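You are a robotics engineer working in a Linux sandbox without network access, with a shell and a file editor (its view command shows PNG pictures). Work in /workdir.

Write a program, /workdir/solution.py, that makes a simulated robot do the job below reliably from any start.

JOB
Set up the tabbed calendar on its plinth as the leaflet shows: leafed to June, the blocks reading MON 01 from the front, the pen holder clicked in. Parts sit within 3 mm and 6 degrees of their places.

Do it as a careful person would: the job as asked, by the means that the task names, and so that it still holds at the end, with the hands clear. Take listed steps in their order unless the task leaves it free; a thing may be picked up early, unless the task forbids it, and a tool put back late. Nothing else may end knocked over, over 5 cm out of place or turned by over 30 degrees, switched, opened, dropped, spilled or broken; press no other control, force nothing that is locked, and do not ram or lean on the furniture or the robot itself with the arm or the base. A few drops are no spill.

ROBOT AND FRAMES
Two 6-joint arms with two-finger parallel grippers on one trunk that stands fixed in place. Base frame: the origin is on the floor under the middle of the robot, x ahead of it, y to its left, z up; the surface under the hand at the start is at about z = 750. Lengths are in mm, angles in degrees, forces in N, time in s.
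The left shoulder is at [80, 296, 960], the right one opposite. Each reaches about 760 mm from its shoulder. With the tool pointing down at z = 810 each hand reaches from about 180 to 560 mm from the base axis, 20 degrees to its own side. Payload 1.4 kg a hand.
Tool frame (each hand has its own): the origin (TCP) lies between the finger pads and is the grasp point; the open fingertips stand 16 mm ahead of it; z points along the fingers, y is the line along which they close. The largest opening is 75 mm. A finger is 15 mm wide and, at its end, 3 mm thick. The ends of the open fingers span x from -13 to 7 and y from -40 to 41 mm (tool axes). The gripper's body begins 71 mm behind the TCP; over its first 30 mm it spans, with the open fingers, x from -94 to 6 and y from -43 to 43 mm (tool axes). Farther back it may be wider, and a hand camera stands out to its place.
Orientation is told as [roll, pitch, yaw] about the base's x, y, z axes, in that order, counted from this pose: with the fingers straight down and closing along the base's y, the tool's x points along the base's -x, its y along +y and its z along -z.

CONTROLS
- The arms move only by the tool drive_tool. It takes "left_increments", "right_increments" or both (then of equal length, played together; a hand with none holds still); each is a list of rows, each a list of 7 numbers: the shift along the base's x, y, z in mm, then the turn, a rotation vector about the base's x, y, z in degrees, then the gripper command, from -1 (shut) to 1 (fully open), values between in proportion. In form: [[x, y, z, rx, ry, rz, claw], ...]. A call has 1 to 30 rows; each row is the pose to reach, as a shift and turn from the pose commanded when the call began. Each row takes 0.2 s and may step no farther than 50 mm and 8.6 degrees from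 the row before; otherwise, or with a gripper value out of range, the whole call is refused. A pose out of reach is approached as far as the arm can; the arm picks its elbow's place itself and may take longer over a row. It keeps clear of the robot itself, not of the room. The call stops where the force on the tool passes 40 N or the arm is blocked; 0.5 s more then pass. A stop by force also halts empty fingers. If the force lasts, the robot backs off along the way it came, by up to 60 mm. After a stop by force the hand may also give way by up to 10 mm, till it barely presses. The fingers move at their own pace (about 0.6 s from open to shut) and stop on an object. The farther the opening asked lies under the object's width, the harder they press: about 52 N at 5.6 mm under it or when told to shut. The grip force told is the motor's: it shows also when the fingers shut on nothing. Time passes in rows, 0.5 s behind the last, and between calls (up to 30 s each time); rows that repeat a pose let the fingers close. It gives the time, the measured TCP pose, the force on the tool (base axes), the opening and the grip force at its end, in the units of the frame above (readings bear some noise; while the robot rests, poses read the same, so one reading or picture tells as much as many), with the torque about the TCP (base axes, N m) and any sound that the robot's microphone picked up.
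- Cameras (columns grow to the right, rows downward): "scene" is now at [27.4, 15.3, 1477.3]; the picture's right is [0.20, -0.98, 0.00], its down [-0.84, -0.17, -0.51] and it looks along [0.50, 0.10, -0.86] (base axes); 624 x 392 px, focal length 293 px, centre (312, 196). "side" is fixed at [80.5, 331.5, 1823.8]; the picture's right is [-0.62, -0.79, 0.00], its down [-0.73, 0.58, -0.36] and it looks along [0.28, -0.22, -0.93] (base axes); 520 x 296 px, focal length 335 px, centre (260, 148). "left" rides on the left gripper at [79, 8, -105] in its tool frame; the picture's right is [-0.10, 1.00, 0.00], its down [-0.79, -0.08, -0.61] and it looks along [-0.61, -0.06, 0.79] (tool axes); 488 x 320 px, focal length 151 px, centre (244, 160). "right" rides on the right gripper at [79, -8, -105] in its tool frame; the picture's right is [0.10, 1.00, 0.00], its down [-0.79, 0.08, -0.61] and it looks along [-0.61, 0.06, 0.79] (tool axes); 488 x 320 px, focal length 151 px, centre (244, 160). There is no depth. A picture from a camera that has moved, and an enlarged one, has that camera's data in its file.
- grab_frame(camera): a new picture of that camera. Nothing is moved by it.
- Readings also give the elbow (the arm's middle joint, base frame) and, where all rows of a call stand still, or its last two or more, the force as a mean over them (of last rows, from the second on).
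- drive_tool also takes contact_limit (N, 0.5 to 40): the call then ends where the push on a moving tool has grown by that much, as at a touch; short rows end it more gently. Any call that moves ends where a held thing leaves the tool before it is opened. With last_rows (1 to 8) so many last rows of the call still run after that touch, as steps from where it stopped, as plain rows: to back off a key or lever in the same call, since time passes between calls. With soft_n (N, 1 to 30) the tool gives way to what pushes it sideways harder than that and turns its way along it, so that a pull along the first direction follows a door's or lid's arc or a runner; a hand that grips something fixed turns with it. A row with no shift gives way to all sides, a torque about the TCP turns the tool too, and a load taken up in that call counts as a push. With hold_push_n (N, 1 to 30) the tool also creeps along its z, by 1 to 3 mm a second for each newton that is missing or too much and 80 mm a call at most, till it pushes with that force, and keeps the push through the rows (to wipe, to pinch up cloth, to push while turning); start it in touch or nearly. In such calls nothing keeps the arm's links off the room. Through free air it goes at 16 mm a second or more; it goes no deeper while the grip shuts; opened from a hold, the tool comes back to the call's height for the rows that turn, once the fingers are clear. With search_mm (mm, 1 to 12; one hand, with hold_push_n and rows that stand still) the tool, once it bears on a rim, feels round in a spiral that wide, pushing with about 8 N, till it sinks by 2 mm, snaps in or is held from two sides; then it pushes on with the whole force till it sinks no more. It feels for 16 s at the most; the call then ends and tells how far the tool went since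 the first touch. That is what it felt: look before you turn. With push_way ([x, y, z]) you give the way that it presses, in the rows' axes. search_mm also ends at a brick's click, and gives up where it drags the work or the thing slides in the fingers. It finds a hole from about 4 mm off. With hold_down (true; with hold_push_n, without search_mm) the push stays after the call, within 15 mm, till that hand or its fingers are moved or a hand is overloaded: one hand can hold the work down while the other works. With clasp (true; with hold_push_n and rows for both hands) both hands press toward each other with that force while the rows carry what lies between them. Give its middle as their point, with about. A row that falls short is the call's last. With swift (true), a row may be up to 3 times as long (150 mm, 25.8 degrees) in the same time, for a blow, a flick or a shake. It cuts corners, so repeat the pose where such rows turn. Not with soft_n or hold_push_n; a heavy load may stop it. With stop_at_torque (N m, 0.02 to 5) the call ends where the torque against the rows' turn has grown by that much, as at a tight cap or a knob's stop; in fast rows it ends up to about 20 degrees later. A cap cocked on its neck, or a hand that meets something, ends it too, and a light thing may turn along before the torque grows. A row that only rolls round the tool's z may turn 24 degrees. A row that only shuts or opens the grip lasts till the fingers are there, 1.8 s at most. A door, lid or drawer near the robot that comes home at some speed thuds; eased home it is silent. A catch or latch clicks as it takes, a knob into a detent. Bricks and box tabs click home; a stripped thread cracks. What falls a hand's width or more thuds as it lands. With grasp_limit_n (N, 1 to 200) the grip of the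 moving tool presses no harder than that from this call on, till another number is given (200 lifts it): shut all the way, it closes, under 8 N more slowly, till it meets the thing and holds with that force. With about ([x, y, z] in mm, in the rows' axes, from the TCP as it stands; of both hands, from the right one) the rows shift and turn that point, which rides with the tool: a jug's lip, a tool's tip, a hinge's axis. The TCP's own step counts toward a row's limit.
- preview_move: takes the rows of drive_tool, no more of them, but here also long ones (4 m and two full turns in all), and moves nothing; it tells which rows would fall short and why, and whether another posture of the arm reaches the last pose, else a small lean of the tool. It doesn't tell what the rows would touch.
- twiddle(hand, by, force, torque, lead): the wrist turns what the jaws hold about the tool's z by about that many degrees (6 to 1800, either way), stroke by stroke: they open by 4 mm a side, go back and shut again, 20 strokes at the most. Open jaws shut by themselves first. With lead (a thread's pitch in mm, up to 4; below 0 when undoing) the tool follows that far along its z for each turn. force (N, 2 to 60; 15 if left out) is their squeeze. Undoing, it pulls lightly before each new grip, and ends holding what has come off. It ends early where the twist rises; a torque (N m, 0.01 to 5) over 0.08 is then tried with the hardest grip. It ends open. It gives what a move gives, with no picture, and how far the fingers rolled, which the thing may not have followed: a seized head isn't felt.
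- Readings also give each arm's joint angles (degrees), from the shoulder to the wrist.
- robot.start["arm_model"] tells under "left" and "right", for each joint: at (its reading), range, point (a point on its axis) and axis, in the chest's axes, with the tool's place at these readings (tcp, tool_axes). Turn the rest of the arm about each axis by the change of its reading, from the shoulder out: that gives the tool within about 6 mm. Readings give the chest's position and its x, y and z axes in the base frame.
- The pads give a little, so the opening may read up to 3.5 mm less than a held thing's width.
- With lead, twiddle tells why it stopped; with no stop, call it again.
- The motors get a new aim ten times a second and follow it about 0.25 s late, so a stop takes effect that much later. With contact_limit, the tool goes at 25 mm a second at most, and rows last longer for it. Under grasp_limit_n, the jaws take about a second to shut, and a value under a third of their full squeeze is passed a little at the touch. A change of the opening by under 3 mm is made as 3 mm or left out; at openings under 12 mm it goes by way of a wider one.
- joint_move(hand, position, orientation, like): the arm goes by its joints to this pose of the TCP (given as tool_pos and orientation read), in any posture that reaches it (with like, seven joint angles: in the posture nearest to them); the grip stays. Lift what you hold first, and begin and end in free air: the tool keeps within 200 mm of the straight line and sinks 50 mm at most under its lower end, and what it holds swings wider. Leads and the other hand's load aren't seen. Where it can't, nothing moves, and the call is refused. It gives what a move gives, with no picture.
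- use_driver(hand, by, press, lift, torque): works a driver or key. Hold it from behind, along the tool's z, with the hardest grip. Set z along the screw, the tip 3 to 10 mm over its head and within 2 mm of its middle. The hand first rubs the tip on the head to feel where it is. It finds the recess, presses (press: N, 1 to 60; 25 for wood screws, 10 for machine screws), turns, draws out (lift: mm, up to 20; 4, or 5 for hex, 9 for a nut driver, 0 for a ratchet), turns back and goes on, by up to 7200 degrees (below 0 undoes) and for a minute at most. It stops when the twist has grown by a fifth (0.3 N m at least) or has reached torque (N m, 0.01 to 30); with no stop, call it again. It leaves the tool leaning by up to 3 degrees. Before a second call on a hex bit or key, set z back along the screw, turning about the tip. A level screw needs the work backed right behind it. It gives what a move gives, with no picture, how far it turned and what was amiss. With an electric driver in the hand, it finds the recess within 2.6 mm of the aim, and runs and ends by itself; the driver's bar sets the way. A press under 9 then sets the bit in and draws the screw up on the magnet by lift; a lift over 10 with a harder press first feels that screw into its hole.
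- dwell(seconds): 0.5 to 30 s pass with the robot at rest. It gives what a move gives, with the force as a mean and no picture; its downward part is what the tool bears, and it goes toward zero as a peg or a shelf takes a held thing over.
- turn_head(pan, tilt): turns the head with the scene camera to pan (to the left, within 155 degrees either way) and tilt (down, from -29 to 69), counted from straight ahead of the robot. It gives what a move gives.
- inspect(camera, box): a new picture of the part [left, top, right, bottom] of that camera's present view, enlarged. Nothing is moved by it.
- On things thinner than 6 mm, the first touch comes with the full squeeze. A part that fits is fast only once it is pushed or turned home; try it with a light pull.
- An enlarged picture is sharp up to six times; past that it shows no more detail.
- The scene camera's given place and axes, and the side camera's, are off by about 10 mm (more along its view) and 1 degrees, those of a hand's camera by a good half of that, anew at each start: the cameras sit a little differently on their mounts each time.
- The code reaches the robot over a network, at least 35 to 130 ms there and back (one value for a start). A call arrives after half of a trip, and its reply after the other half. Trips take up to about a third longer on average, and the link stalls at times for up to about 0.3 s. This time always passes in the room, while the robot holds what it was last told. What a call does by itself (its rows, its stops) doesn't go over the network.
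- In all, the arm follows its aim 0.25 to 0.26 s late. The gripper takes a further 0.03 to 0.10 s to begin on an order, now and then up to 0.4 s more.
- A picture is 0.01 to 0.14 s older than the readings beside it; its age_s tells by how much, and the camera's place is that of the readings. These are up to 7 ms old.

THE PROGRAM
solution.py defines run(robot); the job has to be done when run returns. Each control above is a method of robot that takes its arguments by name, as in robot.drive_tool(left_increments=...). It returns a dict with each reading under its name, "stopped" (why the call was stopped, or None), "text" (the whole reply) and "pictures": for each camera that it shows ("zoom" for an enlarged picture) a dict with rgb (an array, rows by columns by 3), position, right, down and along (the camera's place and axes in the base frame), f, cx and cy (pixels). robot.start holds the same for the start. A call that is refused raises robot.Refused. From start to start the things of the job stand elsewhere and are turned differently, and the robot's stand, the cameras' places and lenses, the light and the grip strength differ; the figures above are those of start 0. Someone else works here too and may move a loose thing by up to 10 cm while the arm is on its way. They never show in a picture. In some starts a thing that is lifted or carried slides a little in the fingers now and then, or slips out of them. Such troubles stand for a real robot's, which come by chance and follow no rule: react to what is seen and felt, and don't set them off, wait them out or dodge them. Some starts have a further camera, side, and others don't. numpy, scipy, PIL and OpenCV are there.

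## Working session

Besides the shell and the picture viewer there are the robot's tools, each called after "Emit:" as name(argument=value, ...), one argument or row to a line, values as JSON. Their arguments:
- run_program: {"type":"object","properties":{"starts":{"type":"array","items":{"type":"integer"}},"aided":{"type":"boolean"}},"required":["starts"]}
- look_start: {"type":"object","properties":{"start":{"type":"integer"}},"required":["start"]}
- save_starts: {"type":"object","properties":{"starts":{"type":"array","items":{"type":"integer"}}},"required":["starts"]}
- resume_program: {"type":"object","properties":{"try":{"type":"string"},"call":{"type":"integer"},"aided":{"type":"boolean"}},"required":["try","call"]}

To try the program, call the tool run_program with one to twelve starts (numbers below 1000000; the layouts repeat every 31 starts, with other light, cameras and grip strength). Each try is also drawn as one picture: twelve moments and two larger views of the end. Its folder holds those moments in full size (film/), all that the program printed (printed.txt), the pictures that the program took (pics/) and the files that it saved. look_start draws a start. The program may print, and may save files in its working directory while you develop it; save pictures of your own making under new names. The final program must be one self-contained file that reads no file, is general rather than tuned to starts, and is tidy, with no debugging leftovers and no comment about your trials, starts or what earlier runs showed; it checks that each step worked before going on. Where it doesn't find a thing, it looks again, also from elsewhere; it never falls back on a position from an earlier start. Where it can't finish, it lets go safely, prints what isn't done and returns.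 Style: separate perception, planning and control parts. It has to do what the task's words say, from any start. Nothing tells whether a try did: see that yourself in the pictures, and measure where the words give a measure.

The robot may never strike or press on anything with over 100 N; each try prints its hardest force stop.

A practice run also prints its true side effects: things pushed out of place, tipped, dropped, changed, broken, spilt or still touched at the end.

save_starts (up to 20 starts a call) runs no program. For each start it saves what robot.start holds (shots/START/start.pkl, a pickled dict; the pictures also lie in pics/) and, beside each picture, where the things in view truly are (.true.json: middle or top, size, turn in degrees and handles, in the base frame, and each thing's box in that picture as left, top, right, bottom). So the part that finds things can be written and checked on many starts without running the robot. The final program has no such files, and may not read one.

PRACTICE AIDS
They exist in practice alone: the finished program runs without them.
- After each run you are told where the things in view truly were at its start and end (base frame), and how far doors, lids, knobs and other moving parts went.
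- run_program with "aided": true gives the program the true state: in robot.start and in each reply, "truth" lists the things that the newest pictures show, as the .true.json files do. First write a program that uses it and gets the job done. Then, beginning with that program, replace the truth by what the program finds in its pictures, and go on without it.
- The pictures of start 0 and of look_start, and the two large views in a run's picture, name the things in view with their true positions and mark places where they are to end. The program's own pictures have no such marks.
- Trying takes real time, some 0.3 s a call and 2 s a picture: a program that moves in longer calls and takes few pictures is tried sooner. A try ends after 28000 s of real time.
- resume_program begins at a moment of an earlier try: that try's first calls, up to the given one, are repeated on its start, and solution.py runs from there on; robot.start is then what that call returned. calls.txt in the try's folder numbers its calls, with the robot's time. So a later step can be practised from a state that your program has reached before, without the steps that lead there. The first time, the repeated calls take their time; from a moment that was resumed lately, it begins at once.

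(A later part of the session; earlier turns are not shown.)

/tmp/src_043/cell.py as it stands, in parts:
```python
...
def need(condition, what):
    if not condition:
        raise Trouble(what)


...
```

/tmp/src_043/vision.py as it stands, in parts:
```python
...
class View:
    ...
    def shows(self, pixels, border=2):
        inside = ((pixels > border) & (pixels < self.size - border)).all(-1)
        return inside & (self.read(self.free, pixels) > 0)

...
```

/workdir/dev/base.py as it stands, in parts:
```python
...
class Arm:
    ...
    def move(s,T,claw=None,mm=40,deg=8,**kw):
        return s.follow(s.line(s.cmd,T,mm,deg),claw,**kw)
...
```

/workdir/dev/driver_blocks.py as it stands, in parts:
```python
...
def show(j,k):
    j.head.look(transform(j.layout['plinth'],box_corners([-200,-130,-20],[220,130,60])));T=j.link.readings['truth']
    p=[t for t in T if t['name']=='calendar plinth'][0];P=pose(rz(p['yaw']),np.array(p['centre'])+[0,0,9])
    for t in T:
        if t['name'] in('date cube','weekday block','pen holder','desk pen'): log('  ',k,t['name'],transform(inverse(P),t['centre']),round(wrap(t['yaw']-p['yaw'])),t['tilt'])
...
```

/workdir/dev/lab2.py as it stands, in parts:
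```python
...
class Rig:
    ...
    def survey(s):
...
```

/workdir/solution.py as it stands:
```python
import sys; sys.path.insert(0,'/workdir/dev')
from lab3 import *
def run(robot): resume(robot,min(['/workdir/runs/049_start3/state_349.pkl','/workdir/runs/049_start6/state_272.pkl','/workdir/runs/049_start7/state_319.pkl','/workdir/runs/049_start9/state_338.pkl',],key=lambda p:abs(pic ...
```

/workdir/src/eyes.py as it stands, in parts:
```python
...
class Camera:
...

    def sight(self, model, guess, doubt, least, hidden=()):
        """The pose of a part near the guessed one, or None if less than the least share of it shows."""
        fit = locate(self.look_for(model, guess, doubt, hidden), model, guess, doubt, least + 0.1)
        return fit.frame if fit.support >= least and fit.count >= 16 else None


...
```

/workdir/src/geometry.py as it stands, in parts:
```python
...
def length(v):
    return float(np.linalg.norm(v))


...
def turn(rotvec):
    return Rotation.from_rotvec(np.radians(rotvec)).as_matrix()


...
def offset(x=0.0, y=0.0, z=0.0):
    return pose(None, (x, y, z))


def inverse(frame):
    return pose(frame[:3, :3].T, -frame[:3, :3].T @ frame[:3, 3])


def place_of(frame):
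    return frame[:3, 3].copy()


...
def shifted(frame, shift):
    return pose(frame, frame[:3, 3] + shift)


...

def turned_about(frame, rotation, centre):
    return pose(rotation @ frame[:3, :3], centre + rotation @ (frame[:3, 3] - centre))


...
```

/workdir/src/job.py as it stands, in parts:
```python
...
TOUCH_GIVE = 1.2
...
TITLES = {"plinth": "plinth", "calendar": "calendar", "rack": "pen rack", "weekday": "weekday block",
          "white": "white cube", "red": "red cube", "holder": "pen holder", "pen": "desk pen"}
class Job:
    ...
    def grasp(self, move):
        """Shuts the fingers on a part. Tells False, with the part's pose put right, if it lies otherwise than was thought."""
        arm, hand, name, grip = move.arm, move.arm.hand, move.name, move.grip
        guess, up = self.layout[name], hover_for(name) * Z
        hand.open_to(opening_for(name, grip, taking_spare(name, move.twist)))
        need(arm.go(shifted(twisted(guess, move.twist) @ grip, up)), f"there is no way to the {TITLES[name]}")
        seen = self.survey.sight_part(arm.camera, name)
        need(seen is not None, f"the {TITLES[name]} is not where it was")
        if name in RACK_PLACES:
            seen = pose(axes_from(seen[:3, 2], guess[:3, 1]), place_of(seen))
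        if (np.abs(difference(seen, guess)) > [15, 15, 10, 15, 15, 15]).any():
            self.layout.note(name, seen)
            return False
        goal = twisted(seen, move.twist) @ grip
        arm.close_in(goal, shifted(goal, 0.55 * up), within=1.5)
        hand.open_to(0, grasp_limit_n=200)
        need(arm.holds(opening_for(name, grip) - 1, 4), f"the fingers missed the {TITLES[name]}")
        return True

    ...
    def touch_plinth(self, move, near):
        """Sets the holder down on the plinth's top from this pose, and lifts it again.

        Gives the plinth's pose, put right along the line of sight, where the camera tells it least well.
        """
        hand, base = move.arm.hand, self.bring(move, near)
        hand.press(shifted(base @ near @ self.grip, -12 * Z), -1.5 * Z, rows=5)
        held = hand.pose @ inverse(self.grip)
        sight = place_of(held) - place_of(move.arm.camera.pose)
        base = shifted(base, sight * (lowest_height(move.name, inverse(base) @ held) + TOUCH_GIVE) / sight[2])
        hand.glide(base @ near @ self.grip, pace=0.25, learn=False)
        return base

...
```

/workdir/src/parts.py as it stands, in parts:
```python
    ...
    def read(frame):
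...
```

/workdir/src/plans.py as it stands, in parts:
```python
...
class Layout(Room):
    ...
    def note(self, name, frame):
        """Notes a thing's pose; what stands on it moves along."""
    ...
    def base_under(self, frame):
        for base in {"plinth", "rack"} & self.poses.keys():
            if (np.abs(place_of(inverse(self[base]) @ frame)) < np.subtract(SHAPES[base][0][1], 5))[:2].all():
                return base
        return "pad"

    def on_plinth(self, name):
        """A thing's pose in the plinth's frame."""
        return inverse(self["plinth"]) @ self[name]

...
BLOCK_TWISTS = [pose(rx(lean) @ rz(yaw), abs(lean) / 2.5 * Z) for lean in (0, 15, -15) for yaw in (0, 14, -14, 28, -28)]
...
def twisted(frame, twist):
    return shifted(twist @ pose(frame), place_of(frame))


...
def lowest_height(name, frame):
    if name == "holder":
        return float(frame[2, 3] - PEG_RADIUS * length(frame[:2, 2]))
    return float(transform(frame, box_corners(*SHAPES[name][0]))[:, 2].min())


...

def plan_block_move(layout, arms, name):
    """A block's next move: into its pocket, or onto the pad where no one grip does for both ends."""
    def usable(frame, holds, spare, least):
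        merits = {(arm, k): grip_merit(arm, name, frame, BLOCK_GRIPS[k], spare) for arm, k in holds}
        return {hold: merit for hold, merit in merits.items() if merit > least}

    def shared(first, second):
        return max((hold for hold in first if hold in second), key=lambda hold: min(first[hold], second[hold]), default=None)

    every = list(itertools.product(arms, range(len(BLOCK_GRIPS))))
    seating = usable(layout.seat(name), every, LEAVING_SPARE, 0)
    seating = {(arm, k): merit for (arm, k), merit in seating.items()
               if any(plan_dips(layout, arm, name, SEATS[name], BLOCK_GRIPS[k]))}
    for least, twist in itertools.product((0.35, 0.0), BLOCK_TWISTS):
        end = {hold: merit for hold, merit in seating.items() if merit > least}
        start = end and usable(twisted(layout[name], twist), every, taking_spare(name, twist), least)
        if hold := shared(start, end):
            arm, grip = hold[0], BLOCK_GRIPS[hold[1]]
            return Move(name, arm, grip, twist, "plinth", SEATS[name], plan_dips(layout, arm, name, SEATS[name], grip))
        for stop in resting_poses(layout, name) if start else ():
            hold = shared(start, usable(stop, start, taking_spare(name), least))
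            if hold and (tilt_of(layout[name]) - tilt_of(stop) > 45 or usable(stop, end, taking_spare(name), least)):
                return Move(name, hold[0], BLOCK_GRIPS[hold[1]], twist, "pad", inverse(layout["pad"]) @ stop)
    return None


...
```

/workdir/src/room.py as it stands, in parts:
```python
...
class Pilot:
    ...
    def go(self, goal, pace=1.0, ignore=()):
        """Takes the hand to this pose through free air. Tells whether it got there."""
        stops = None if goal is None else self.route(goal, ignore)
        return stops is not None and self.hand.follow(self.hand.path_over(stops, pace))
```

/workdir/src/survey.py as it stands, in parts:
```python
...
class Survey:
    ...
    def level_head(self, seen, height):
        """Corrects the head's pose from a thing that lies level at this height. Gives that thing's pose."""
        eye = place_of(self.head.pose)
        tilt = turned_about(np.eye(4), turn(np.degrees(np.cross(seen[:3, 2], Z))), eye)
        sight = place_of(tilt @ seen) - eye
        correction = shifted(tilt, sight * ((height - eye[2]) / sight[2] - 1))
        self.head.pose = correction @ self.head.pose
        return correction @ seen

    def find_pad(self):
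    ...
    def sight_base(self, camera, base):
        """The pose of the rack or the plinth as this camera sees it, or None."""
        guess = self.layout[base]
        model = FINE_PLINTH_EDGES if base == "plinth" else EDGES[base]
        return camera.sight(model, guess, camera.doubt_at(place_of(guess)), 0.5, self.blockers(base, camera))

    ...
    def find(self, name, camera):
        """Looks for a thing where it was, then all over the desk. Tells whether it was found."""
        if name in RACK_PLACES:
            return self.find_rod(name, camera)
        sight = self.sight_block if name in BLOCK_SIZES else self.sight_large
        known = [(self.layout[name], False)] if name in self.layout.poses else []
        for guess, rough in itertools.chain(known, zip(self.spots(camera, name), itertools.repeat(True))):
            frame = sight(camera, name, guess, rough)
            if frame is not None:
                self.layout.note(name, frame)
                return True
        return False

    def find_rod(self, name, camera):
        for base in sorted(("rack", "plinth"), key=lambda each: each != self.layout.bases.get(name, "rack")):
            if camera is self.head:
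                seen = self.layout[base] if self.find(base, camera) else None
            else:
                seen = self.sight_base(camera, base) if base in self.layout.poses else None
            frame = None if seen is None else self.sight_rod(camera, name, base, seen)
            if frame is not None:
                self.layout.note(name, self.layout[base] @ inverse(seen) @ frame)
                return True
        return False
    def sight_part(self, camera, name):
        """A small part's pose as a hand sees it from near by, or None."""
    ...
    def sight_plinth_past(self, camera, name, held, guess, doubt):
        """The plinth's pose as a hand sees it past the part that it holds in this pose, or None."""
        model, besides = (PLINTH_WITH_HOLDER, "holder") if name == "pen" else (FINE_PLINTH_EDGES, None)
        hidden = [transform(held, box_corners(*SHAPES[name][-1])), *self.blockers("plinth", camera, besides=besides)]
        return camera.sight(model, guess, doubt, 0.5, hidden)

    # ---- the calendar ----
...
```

View /tmp/a.png

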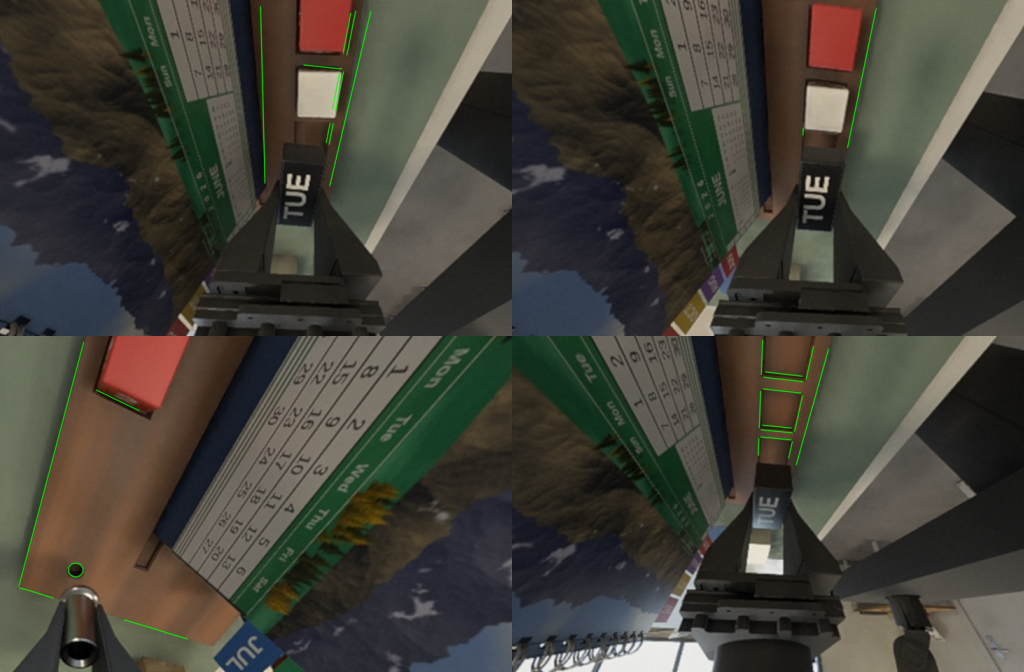

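```bash
cd /workdir && python3 - <<'EOF'
p='src/eyes.py';s=open(p).read()
s=s.replace('''    def sight(self, model, guess, doubt, least, hidden=()):
        """The pose of a part near the guessed one, or None if less than the least share of it shows."""''','''    def sight(self, model, guess, doubt, least, hidden=(), fewest=16):
        """The pose of a part near the guessed one, or None if too small a share or too few of its pieces show."""''')
s=s.replace("fit.count >= 16 else None","fit.count >= fewest else None")
open(p,'w').write(s)
p='src/survey.py';s=open(p).read()
s=s.replace("        return camera.sight(model, guess, doubt, 0.5, hidden)\n","        return camera.sight(model, guess, doubt, 0.5, hidden, fewest=9)\n")
s=s.replace('''            if frame is not None:
                self.layout.note(name, frame)
                return True
        return False

    def find_rod''','''            if frame is not None:
                near_by = camera is not self.head and name in BLOCK_SIZES and self.layout.base_under(frame) == "plinth"
                self.layout.note(name, self.seated_pose(camera, name, frame) if near_by else frame)
                return True
        return False

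    def seated_pose(self, camera, name, frame):
        """A block's pose on the plinth, freed of the errors of the hand that saw it."""
        seen = self.sight_base(camera, "plinth")
        if seen is None:
            return frame
        seated = slid_along_sight(frame, camera.pose, SEATS[name][2, 3] - (inverse(seen) @ frame)[2, 3])
        return self.layout["plinth"] @ inverse(seen) @ seated

    def find_rod''')
s=s.replace('''        eye = place_of(self.head.pose)
        tilt = turned_about(np.eye(4), turn(np.degrees(np.cross(seen[:3, 2], Z))), eye)
        sight = place_of(tilt @ seen) - eye
        correction = shifted(tilt, sight * ((height - eye[2]) / sight[2] - 1))
        self.head.pose = correction @ self.head.pose
        return correction @ seen
''','''        level = turned_about(seen, turn(np.degrees(np.cross(seen[:3, 2], Z))), place_of(self.head.pose))
        level = slid_along_sight(level, self.head.pose, height - level[2, 3])
        self.head.pose = level @ inverse(seen) @ self.head.pose
        return level
''')
open(p,'w').write(s)
p='src/geometry.py';s=open(p).read()
s=s.replace('''def turned_about(''','''def slid_along_sight(frame, camera, rise):
    """The pose that is so much higher and lies in the same direction from the camera."""
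    sight = place_of(frame) - place_of(camera)
    return shifted(frame, sight * rise / sight[2])


def turned_about(''')
open(p,'w').write(s)
p='src/job.py';s=open(p).read()
s=s.replace('''        sight = place_of(held) - place_of(move.arm.camera.pose)
        base = shifted(base, sight * (lowest_height(move.name, inverse(base) @ held) + TOUCH_GIVE) / sight[2])
''','''        rise = lowest_height(move.name, inverse(base) @ held) + TOUCH_GIVE
        base = slid_along_sight(held, move.arm.camera.pose, rise) @ inverse(held) @ base
''')
s=s.replace('''        need(arm.go(shifted(twisted(guess, move.twist) @ grip, up)), f"there is no way to the {TITLES[name]}")
        seen = self.survey.sight_part(arm.camera, name)
        need(seen''','''        above = shifted(twisted(guess, move.twist) @ grip, up)
        need(arm.go(above), f"there is no way to the {TITLES[name]}")
        seen = self.survey.sight_part(arm.camera, name)
        if seen is None and arm.go(above @ offset(z=-40)):
            seen = self.survey.sight_part(arm.camera, name)
        need(seen''')
open(p,'w').write(s)
p='src/plans.py';s=open(p).read()
s=s.replace('''    for least, twist in itertools.product((0.35, 0.0), BLOCK_TWISTS):
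''','''    twists = BLOCK_TWISTS[:1] if in_a_pocket(layout.on_plinth(name)) else BLOCK_TWISTS
    for least, twist in itertools.product((0.35, 0.0), twists):
''')
s=s.replace('''def plan_block_move(''','''def in_a_pocket(frame):
    return any(length(place_of(frame) - place_of(SEATS[name])) < 5 for name in POCKETS)


def plan_block_move(''')
open(p,'w').write(s)
EOF
sed -n 95,130p src/geometry.py; cat src/room.py
```

```text
    return np.asarray(points, float) @ frame[:3, :3].T + frame[:3, 3]


def shifted(frame, shift):
    return pose(frame, frame[:3, 3] + shift)


def levelled(frame, height):
    return pose(rz(yaw_of(frame)), [*frame[:2, 3], height])


def slid_along_sight(frame, camera, rise):
    """The pose that is so much higher and lies in the same direction from the camera."""
    sight = place_of(frame) - place_of(camera)
    return shifted(frame, sight * rise / sight[2])


def turned_about(frame, rotation, centre):
    return pose(rotation @ frame[:3, :3], centre + rotation @ (frame[:3, 3] - centre))


def nudged(frame, step):
    """The frame after a shift and a turn about its own origin, both in the outer axes."""
    return pose(turn(step[3:6]) @ frame[:3, :3], frame[:3, 3] + step[:3])


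def difference(goal, start):
    """The step for which nudged(start, step) is goal."""
    return np.r_[goal[:3, 3] - start[:3, 3], rotvec_of(goal[:3, :3] @ start[:3, :3].T)]


def box_corners(low, high):
    return np.array(list(itertools.product(*zip(low, high))), float)
from eyes import *
# ======================================================================
# Planning: what stands in the way, and routes round it
# ======================================================================
FINGER_SECTIONS = ((15, -10, 3), (6, -18, 4), (-3, -25, 6), (-14, -32, 8), (-25, -39, 12),
                   (-36, -47, 17), (-48, -62, 22))


def surface_balls(low, high, spacing):
    """Points on the faces of a box, as balls without a radius."""
    low, high = np.array(low, float), np.array(high, float)
    axes = [np.linspace(a, b, int(np.ceil((b - a) / spacing)) + 1) for a, b in zip(low, high)]
    points = np.array(list(itertools.product(*axes)))
    points = points[((points == low) | (points == high)).any(1)]
    return np.c_[points, np.zeros(len(points))]


def rod_balls(a, b, radius, count):
    return np.c_[np.linspace(a, b, count), np.full(count, radius)]


def moved_balls(frame, balls):
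    return np.c_[transform(frame, balls[:, :3]), balls[:, 3]]


def gap_between(some, others):
    return (cdist(some[:, :3], others[:, :3]) - some[:, 3:] - others[:, 3]).min()


FINGER_BALLS = np.concatenate([surface_balls([low, 0, z], [5, thick, z], 14) for z, low, thick in FINGER_SECTIONS])
PALM_BALLS = np.r_[surface_balls([-94, -43, -101], [6, 43, -60], 15),
                   rod_balls([-44, 0, -110], [-44, 0, -190], 31, 5)]


class Room:
    """Named groups of boxes that an arm has to keep clear of."""

    def __init__(self):
        self.groups = {}

    def add(self, name, frame, *boxes):
        self.groups.setdefault(name, []).extend(
            (frame @ offset(*np.add(low, high) / 2), np.subtract(high, low) / 2) for low, high in boxes)

    def put(self, name, frame, *boxes):
        self.remove(name)
        self.add(name, frame, *boxes)

    def remove(self, *names):
        for name in names:
            self.groups.pop(name, None)

    def gaps(self, balls, ignore=()):
        """For each group, how near these balls (x, y, z, radius) come to it."""
        gaps = {}
        for name, boxes in self.groups.items():
            for frame, half in boxes if name not in ignore else ():
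                beyond = np.abs((balls[:, :3] - frame[:3, 3]) @ frame[:3, :3]) - half
                apart = np.sqrt(np.square(np.maximum(beyond, 0)).sum(1)) + np.minimum(beyond.max(1), 0)
                gaps[name] = min(gaps.get(name, np.inf), (apart - balls[:, 3]).min())
        return gaps


TRUNK = Room()
TRUNK.put("robot", np.eye(4), ([-200, -433, 791], [188, 433, 855]), ([-100, -50, 0], [50, 50, 1600]),
          ([7, 247, 850], [113, 353, 1003]), ([7, -353, 850], [113, -247, 1003]))


class Pilot:
    """Plans one arm's moves so that it, and what it holds, keep clear of the room and the other arm."""

    def __init__(self, hand, camera, room):
        self.hand, self.camera, self.room = hand, camera, room
        self.other = None
        self.load = np.zeros((0, 4))
        self.chance = np.random.default_rng(0)

    def tool_balls(self, opening):
        eye = place_of(self.camera.mount)
        finger = FINGER_BALLS + [0, opening / 2, 0, 0]
        return np.r_[self.load, finger, finger * [1, -1, 1, 1], PALM_BALLS,
                     rod_balls([-15, 0, -125], eye, 9, 8), [[*eye, 19]] * 3]

    def arm_balls(self, joints):
        """The tool's pose, and balls that cover the arm down to its wrist."""
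        tool, points, axes = self.hand.chain.links(joints + self.hand.offsets[:6])
        elbow, wrist, heel = points[2], points[3], transform(tool, [-44, 0, -166])
        outward = unit(points[4] - heel)
        balls = np.r_[rod_balls(points[1], elbow, 45, 5), rod_balls(elbow, wrist, 44, 7),
                      rod_balls(wrist, wrist + 70 * outward, 36, 3), rod_balls(heel, heel + 72 * outward, 34, 4)]
        shift = self.hand.offsets[6:]
        return shifted(tool, shift), balls + [*shift, 0]

    def gaps(self, joints, opening=None, ignore=()):
        tool, arm = self.arm_balls(joints)
        fingers = self.tool_balls(self.hand.opening if opening is None else opening)
        balls = np.r_[moved_balls(tool, fingers), arm[5:]]
        gaps = self.room.gaps(balls, ignore)
        gaps.update(TRUNK.gaps(moved_balls(self.hand.chain.forward(joints) @ inverse(tool), balls)))
        gaps["upper arm"] = gap_between(arm[:5], balls[:len(fingers)]) - 8
        if "other arm" not in ignore:
            gaps["other arm"] = gap_between(self.other.balls(), balls[::-3]) - 10
        return gaps

    def balls(self):
        """A rough cover of the whole arm as it stands."""
        tool, arm = self.arm_balls(self.hand.joints)
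        return np.r_[arm, moved_balls(tool, self.tool_balls(self.hand.opening)[::-4])]

    def clearance(self, joints, opening=None, ignore=()):
        return min(self.gaps(joints, opening, ignore).values())

    def merit(self, poses, opening=None, ignore=(), spare=12.0, gap=15.0):
        """How well the arm can take these poses: 1 with all the joint range and room asked for, under 0 if not."""
        joints, worst = None, 1.0
        for goal in poses:
            joints = self.hand.joints_for(goal, joints)
            if joints is None:
                return -9.0
            worst = min(worst, (self.hand.chain.room(joints) - 3) / spare,
                        (self.clearance(joints, opening, ignore) - 2) / gap)
            if worst < 0:
                break
        return worst

    def best(self, options, poses_of=lambda goal: [goal], **terms):
        """The first of the options with full merit, else the one with the most; None if none will do."""
        chosen, most = None, 0.0
        for option in options:
            merit = self.merit(poses_of(option), **terms)
            if merit > most:
                chosen, most = option, merit
            if most >= 1:
                break
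        return chosen

    def viewpoint(self, target, eyes):
        """A free pose with the camera at one of these places, and the target just clear of the fingers."""
        options = []
        for eye in eyes:
            cameras = [pose(axes_from(target - eye, 0.01 * X - Z) @ rz(roll) @ rx(-26), eye) for roll in range(0, 360, 15)]
            options += sorted((camera @ inverse(self.camera.mount) for camera in cameras), key=self.hand.room_at)[:-7:-1]
        return self.best(options, spare=15, gap=28)

    def stretch_is_clear(self, start, end, needs, ignore):
        """Whether a straight joint move keeps a gap that grows from what is needed at its ends."""
        count = int(np.abs(end - start).max() / 3) + 2
        for share in sorted(np.linspace(0, 1, count + 1)[1:-1], key=lambda each: abs(each - 0.5)):
            need = min(needs[0] + 2 * share * count, needs[1] + 2 * (1 - share) * count, 22)
            if self.clearance(start + (end - start) * share, ignore=ignore) < need:
                return False
        return True

    def route(self, goal, ignore=()):
        """Joint angles to pass through on a free way to this pose, or None."""
        start = self.hand.joints
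        end = self.hand.joints_for(goal, start)
        if end is None:
            return None
        first, last = (min(self.clearance(joints, ignore=ignore), 22) - 4 for joints in (start, end))
        if self.stretch_is_clear(start, end, (first, last), ignore):
            return [end]
        for stops in self.detours(start, end):
            knots, needs = [start, *stops, end], [first] + [22] * len(stops) + [last]
            if all(self.clearance(stop, ignore=ignore) > 22 for stop in stops) \
                    and all(self.stretch_is_clear(*knots[k:k + 2], needs[k:k + 2], ignore) for k in range(len(stops) + 1)):
                return knots[1:]
        return None

    def detours(self, start, end):
        """Lists of stops between two postures, the shorter ways first."""
        chain = self.hand.chain
        for size in np.linspace(0.2, 1.2, 11):
            for count in (1, 2) * 12:
                stops = []
                for share in [self.chance.uniform(0.1, 1)] if count == 1 else [0.1, self.chance.uniform(0.85, 1)]:
                    joints = start + (end - start) * share
                    tool = chain.forward(joints)
                    away = size * (self.chance.normal([-50, 0, 140], 60) - 60 * tool[:3, 2])
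                    stops.append(chain.within_range(chain.solve(shifted(tool, away), joints)[0], 6))
                yield stops

    def go(self, goal, pace=1.0, ignore=()):
        """Takes the hand to this pose through free air. Tells whether it got there."""
        stops = None if goal is None else self.route(goal, ignore)
        return stops is not None and self.hand.follow(self.hand.path_over(stops, pace))
```

```bash
cd /workdir && ./dbg 050_start7 3 0.55 dbg_037 dbg_040 dbg_042 dbg_043 dbg_046 dbg_053
```

```text
dbg_037_sight_rod_pen.png dbg_040_sight_base.png dbg_042_sight_rod_pen.png dbg_043_sight_base.png dbg_046_sight_base.png dbg_053_trouble_head.png
```

View /tmp/a.png

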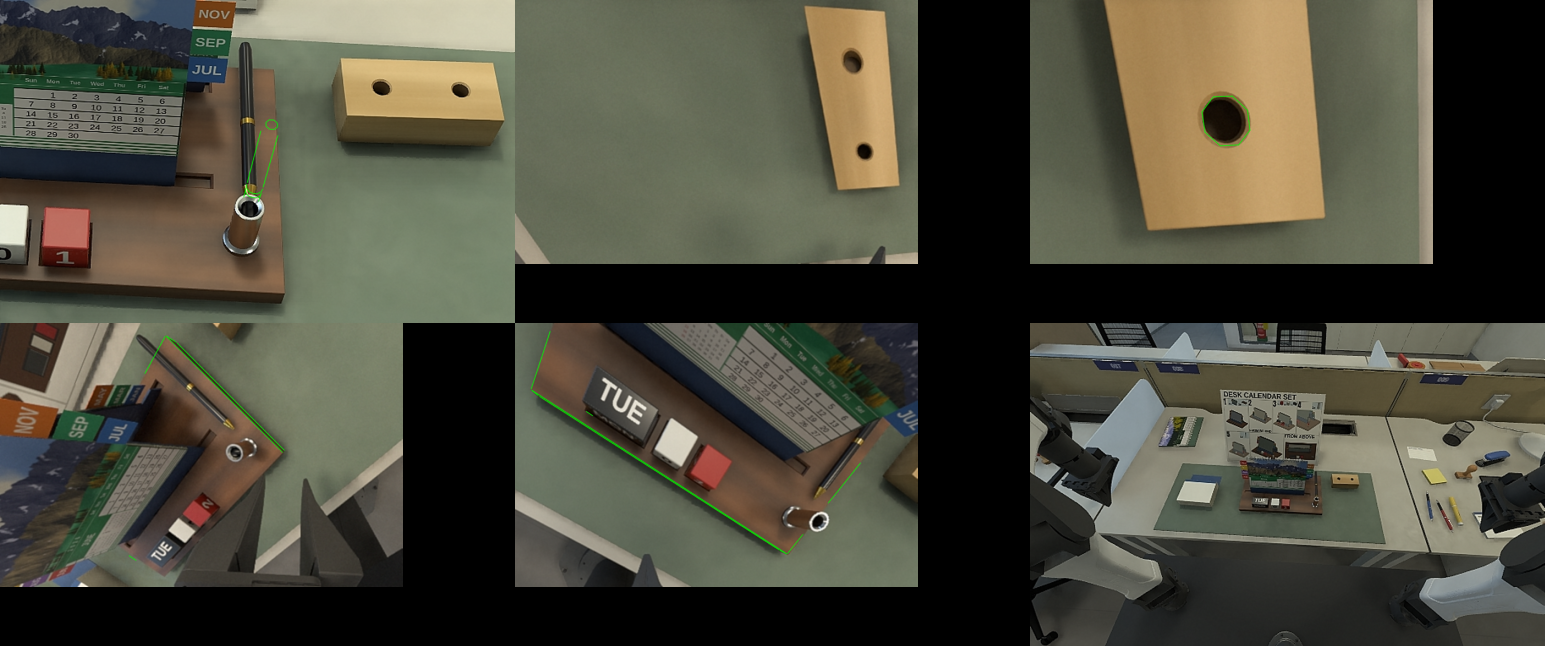

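```bash
cd /workdir
./rs && ./py dev/mock.py 12 4 2>&1 | tail; du -sh runs; df -h /workdir | tail -1
```

```text
The calendar is set up.
mock 12 clock 451.0 calls 328 cpu 26
The calendar is set up.
mock 4 clock 358.0 calls 265 cpu 17
7.9G	runs
/dev/vda        252G  9.6G   72G  12% /
```

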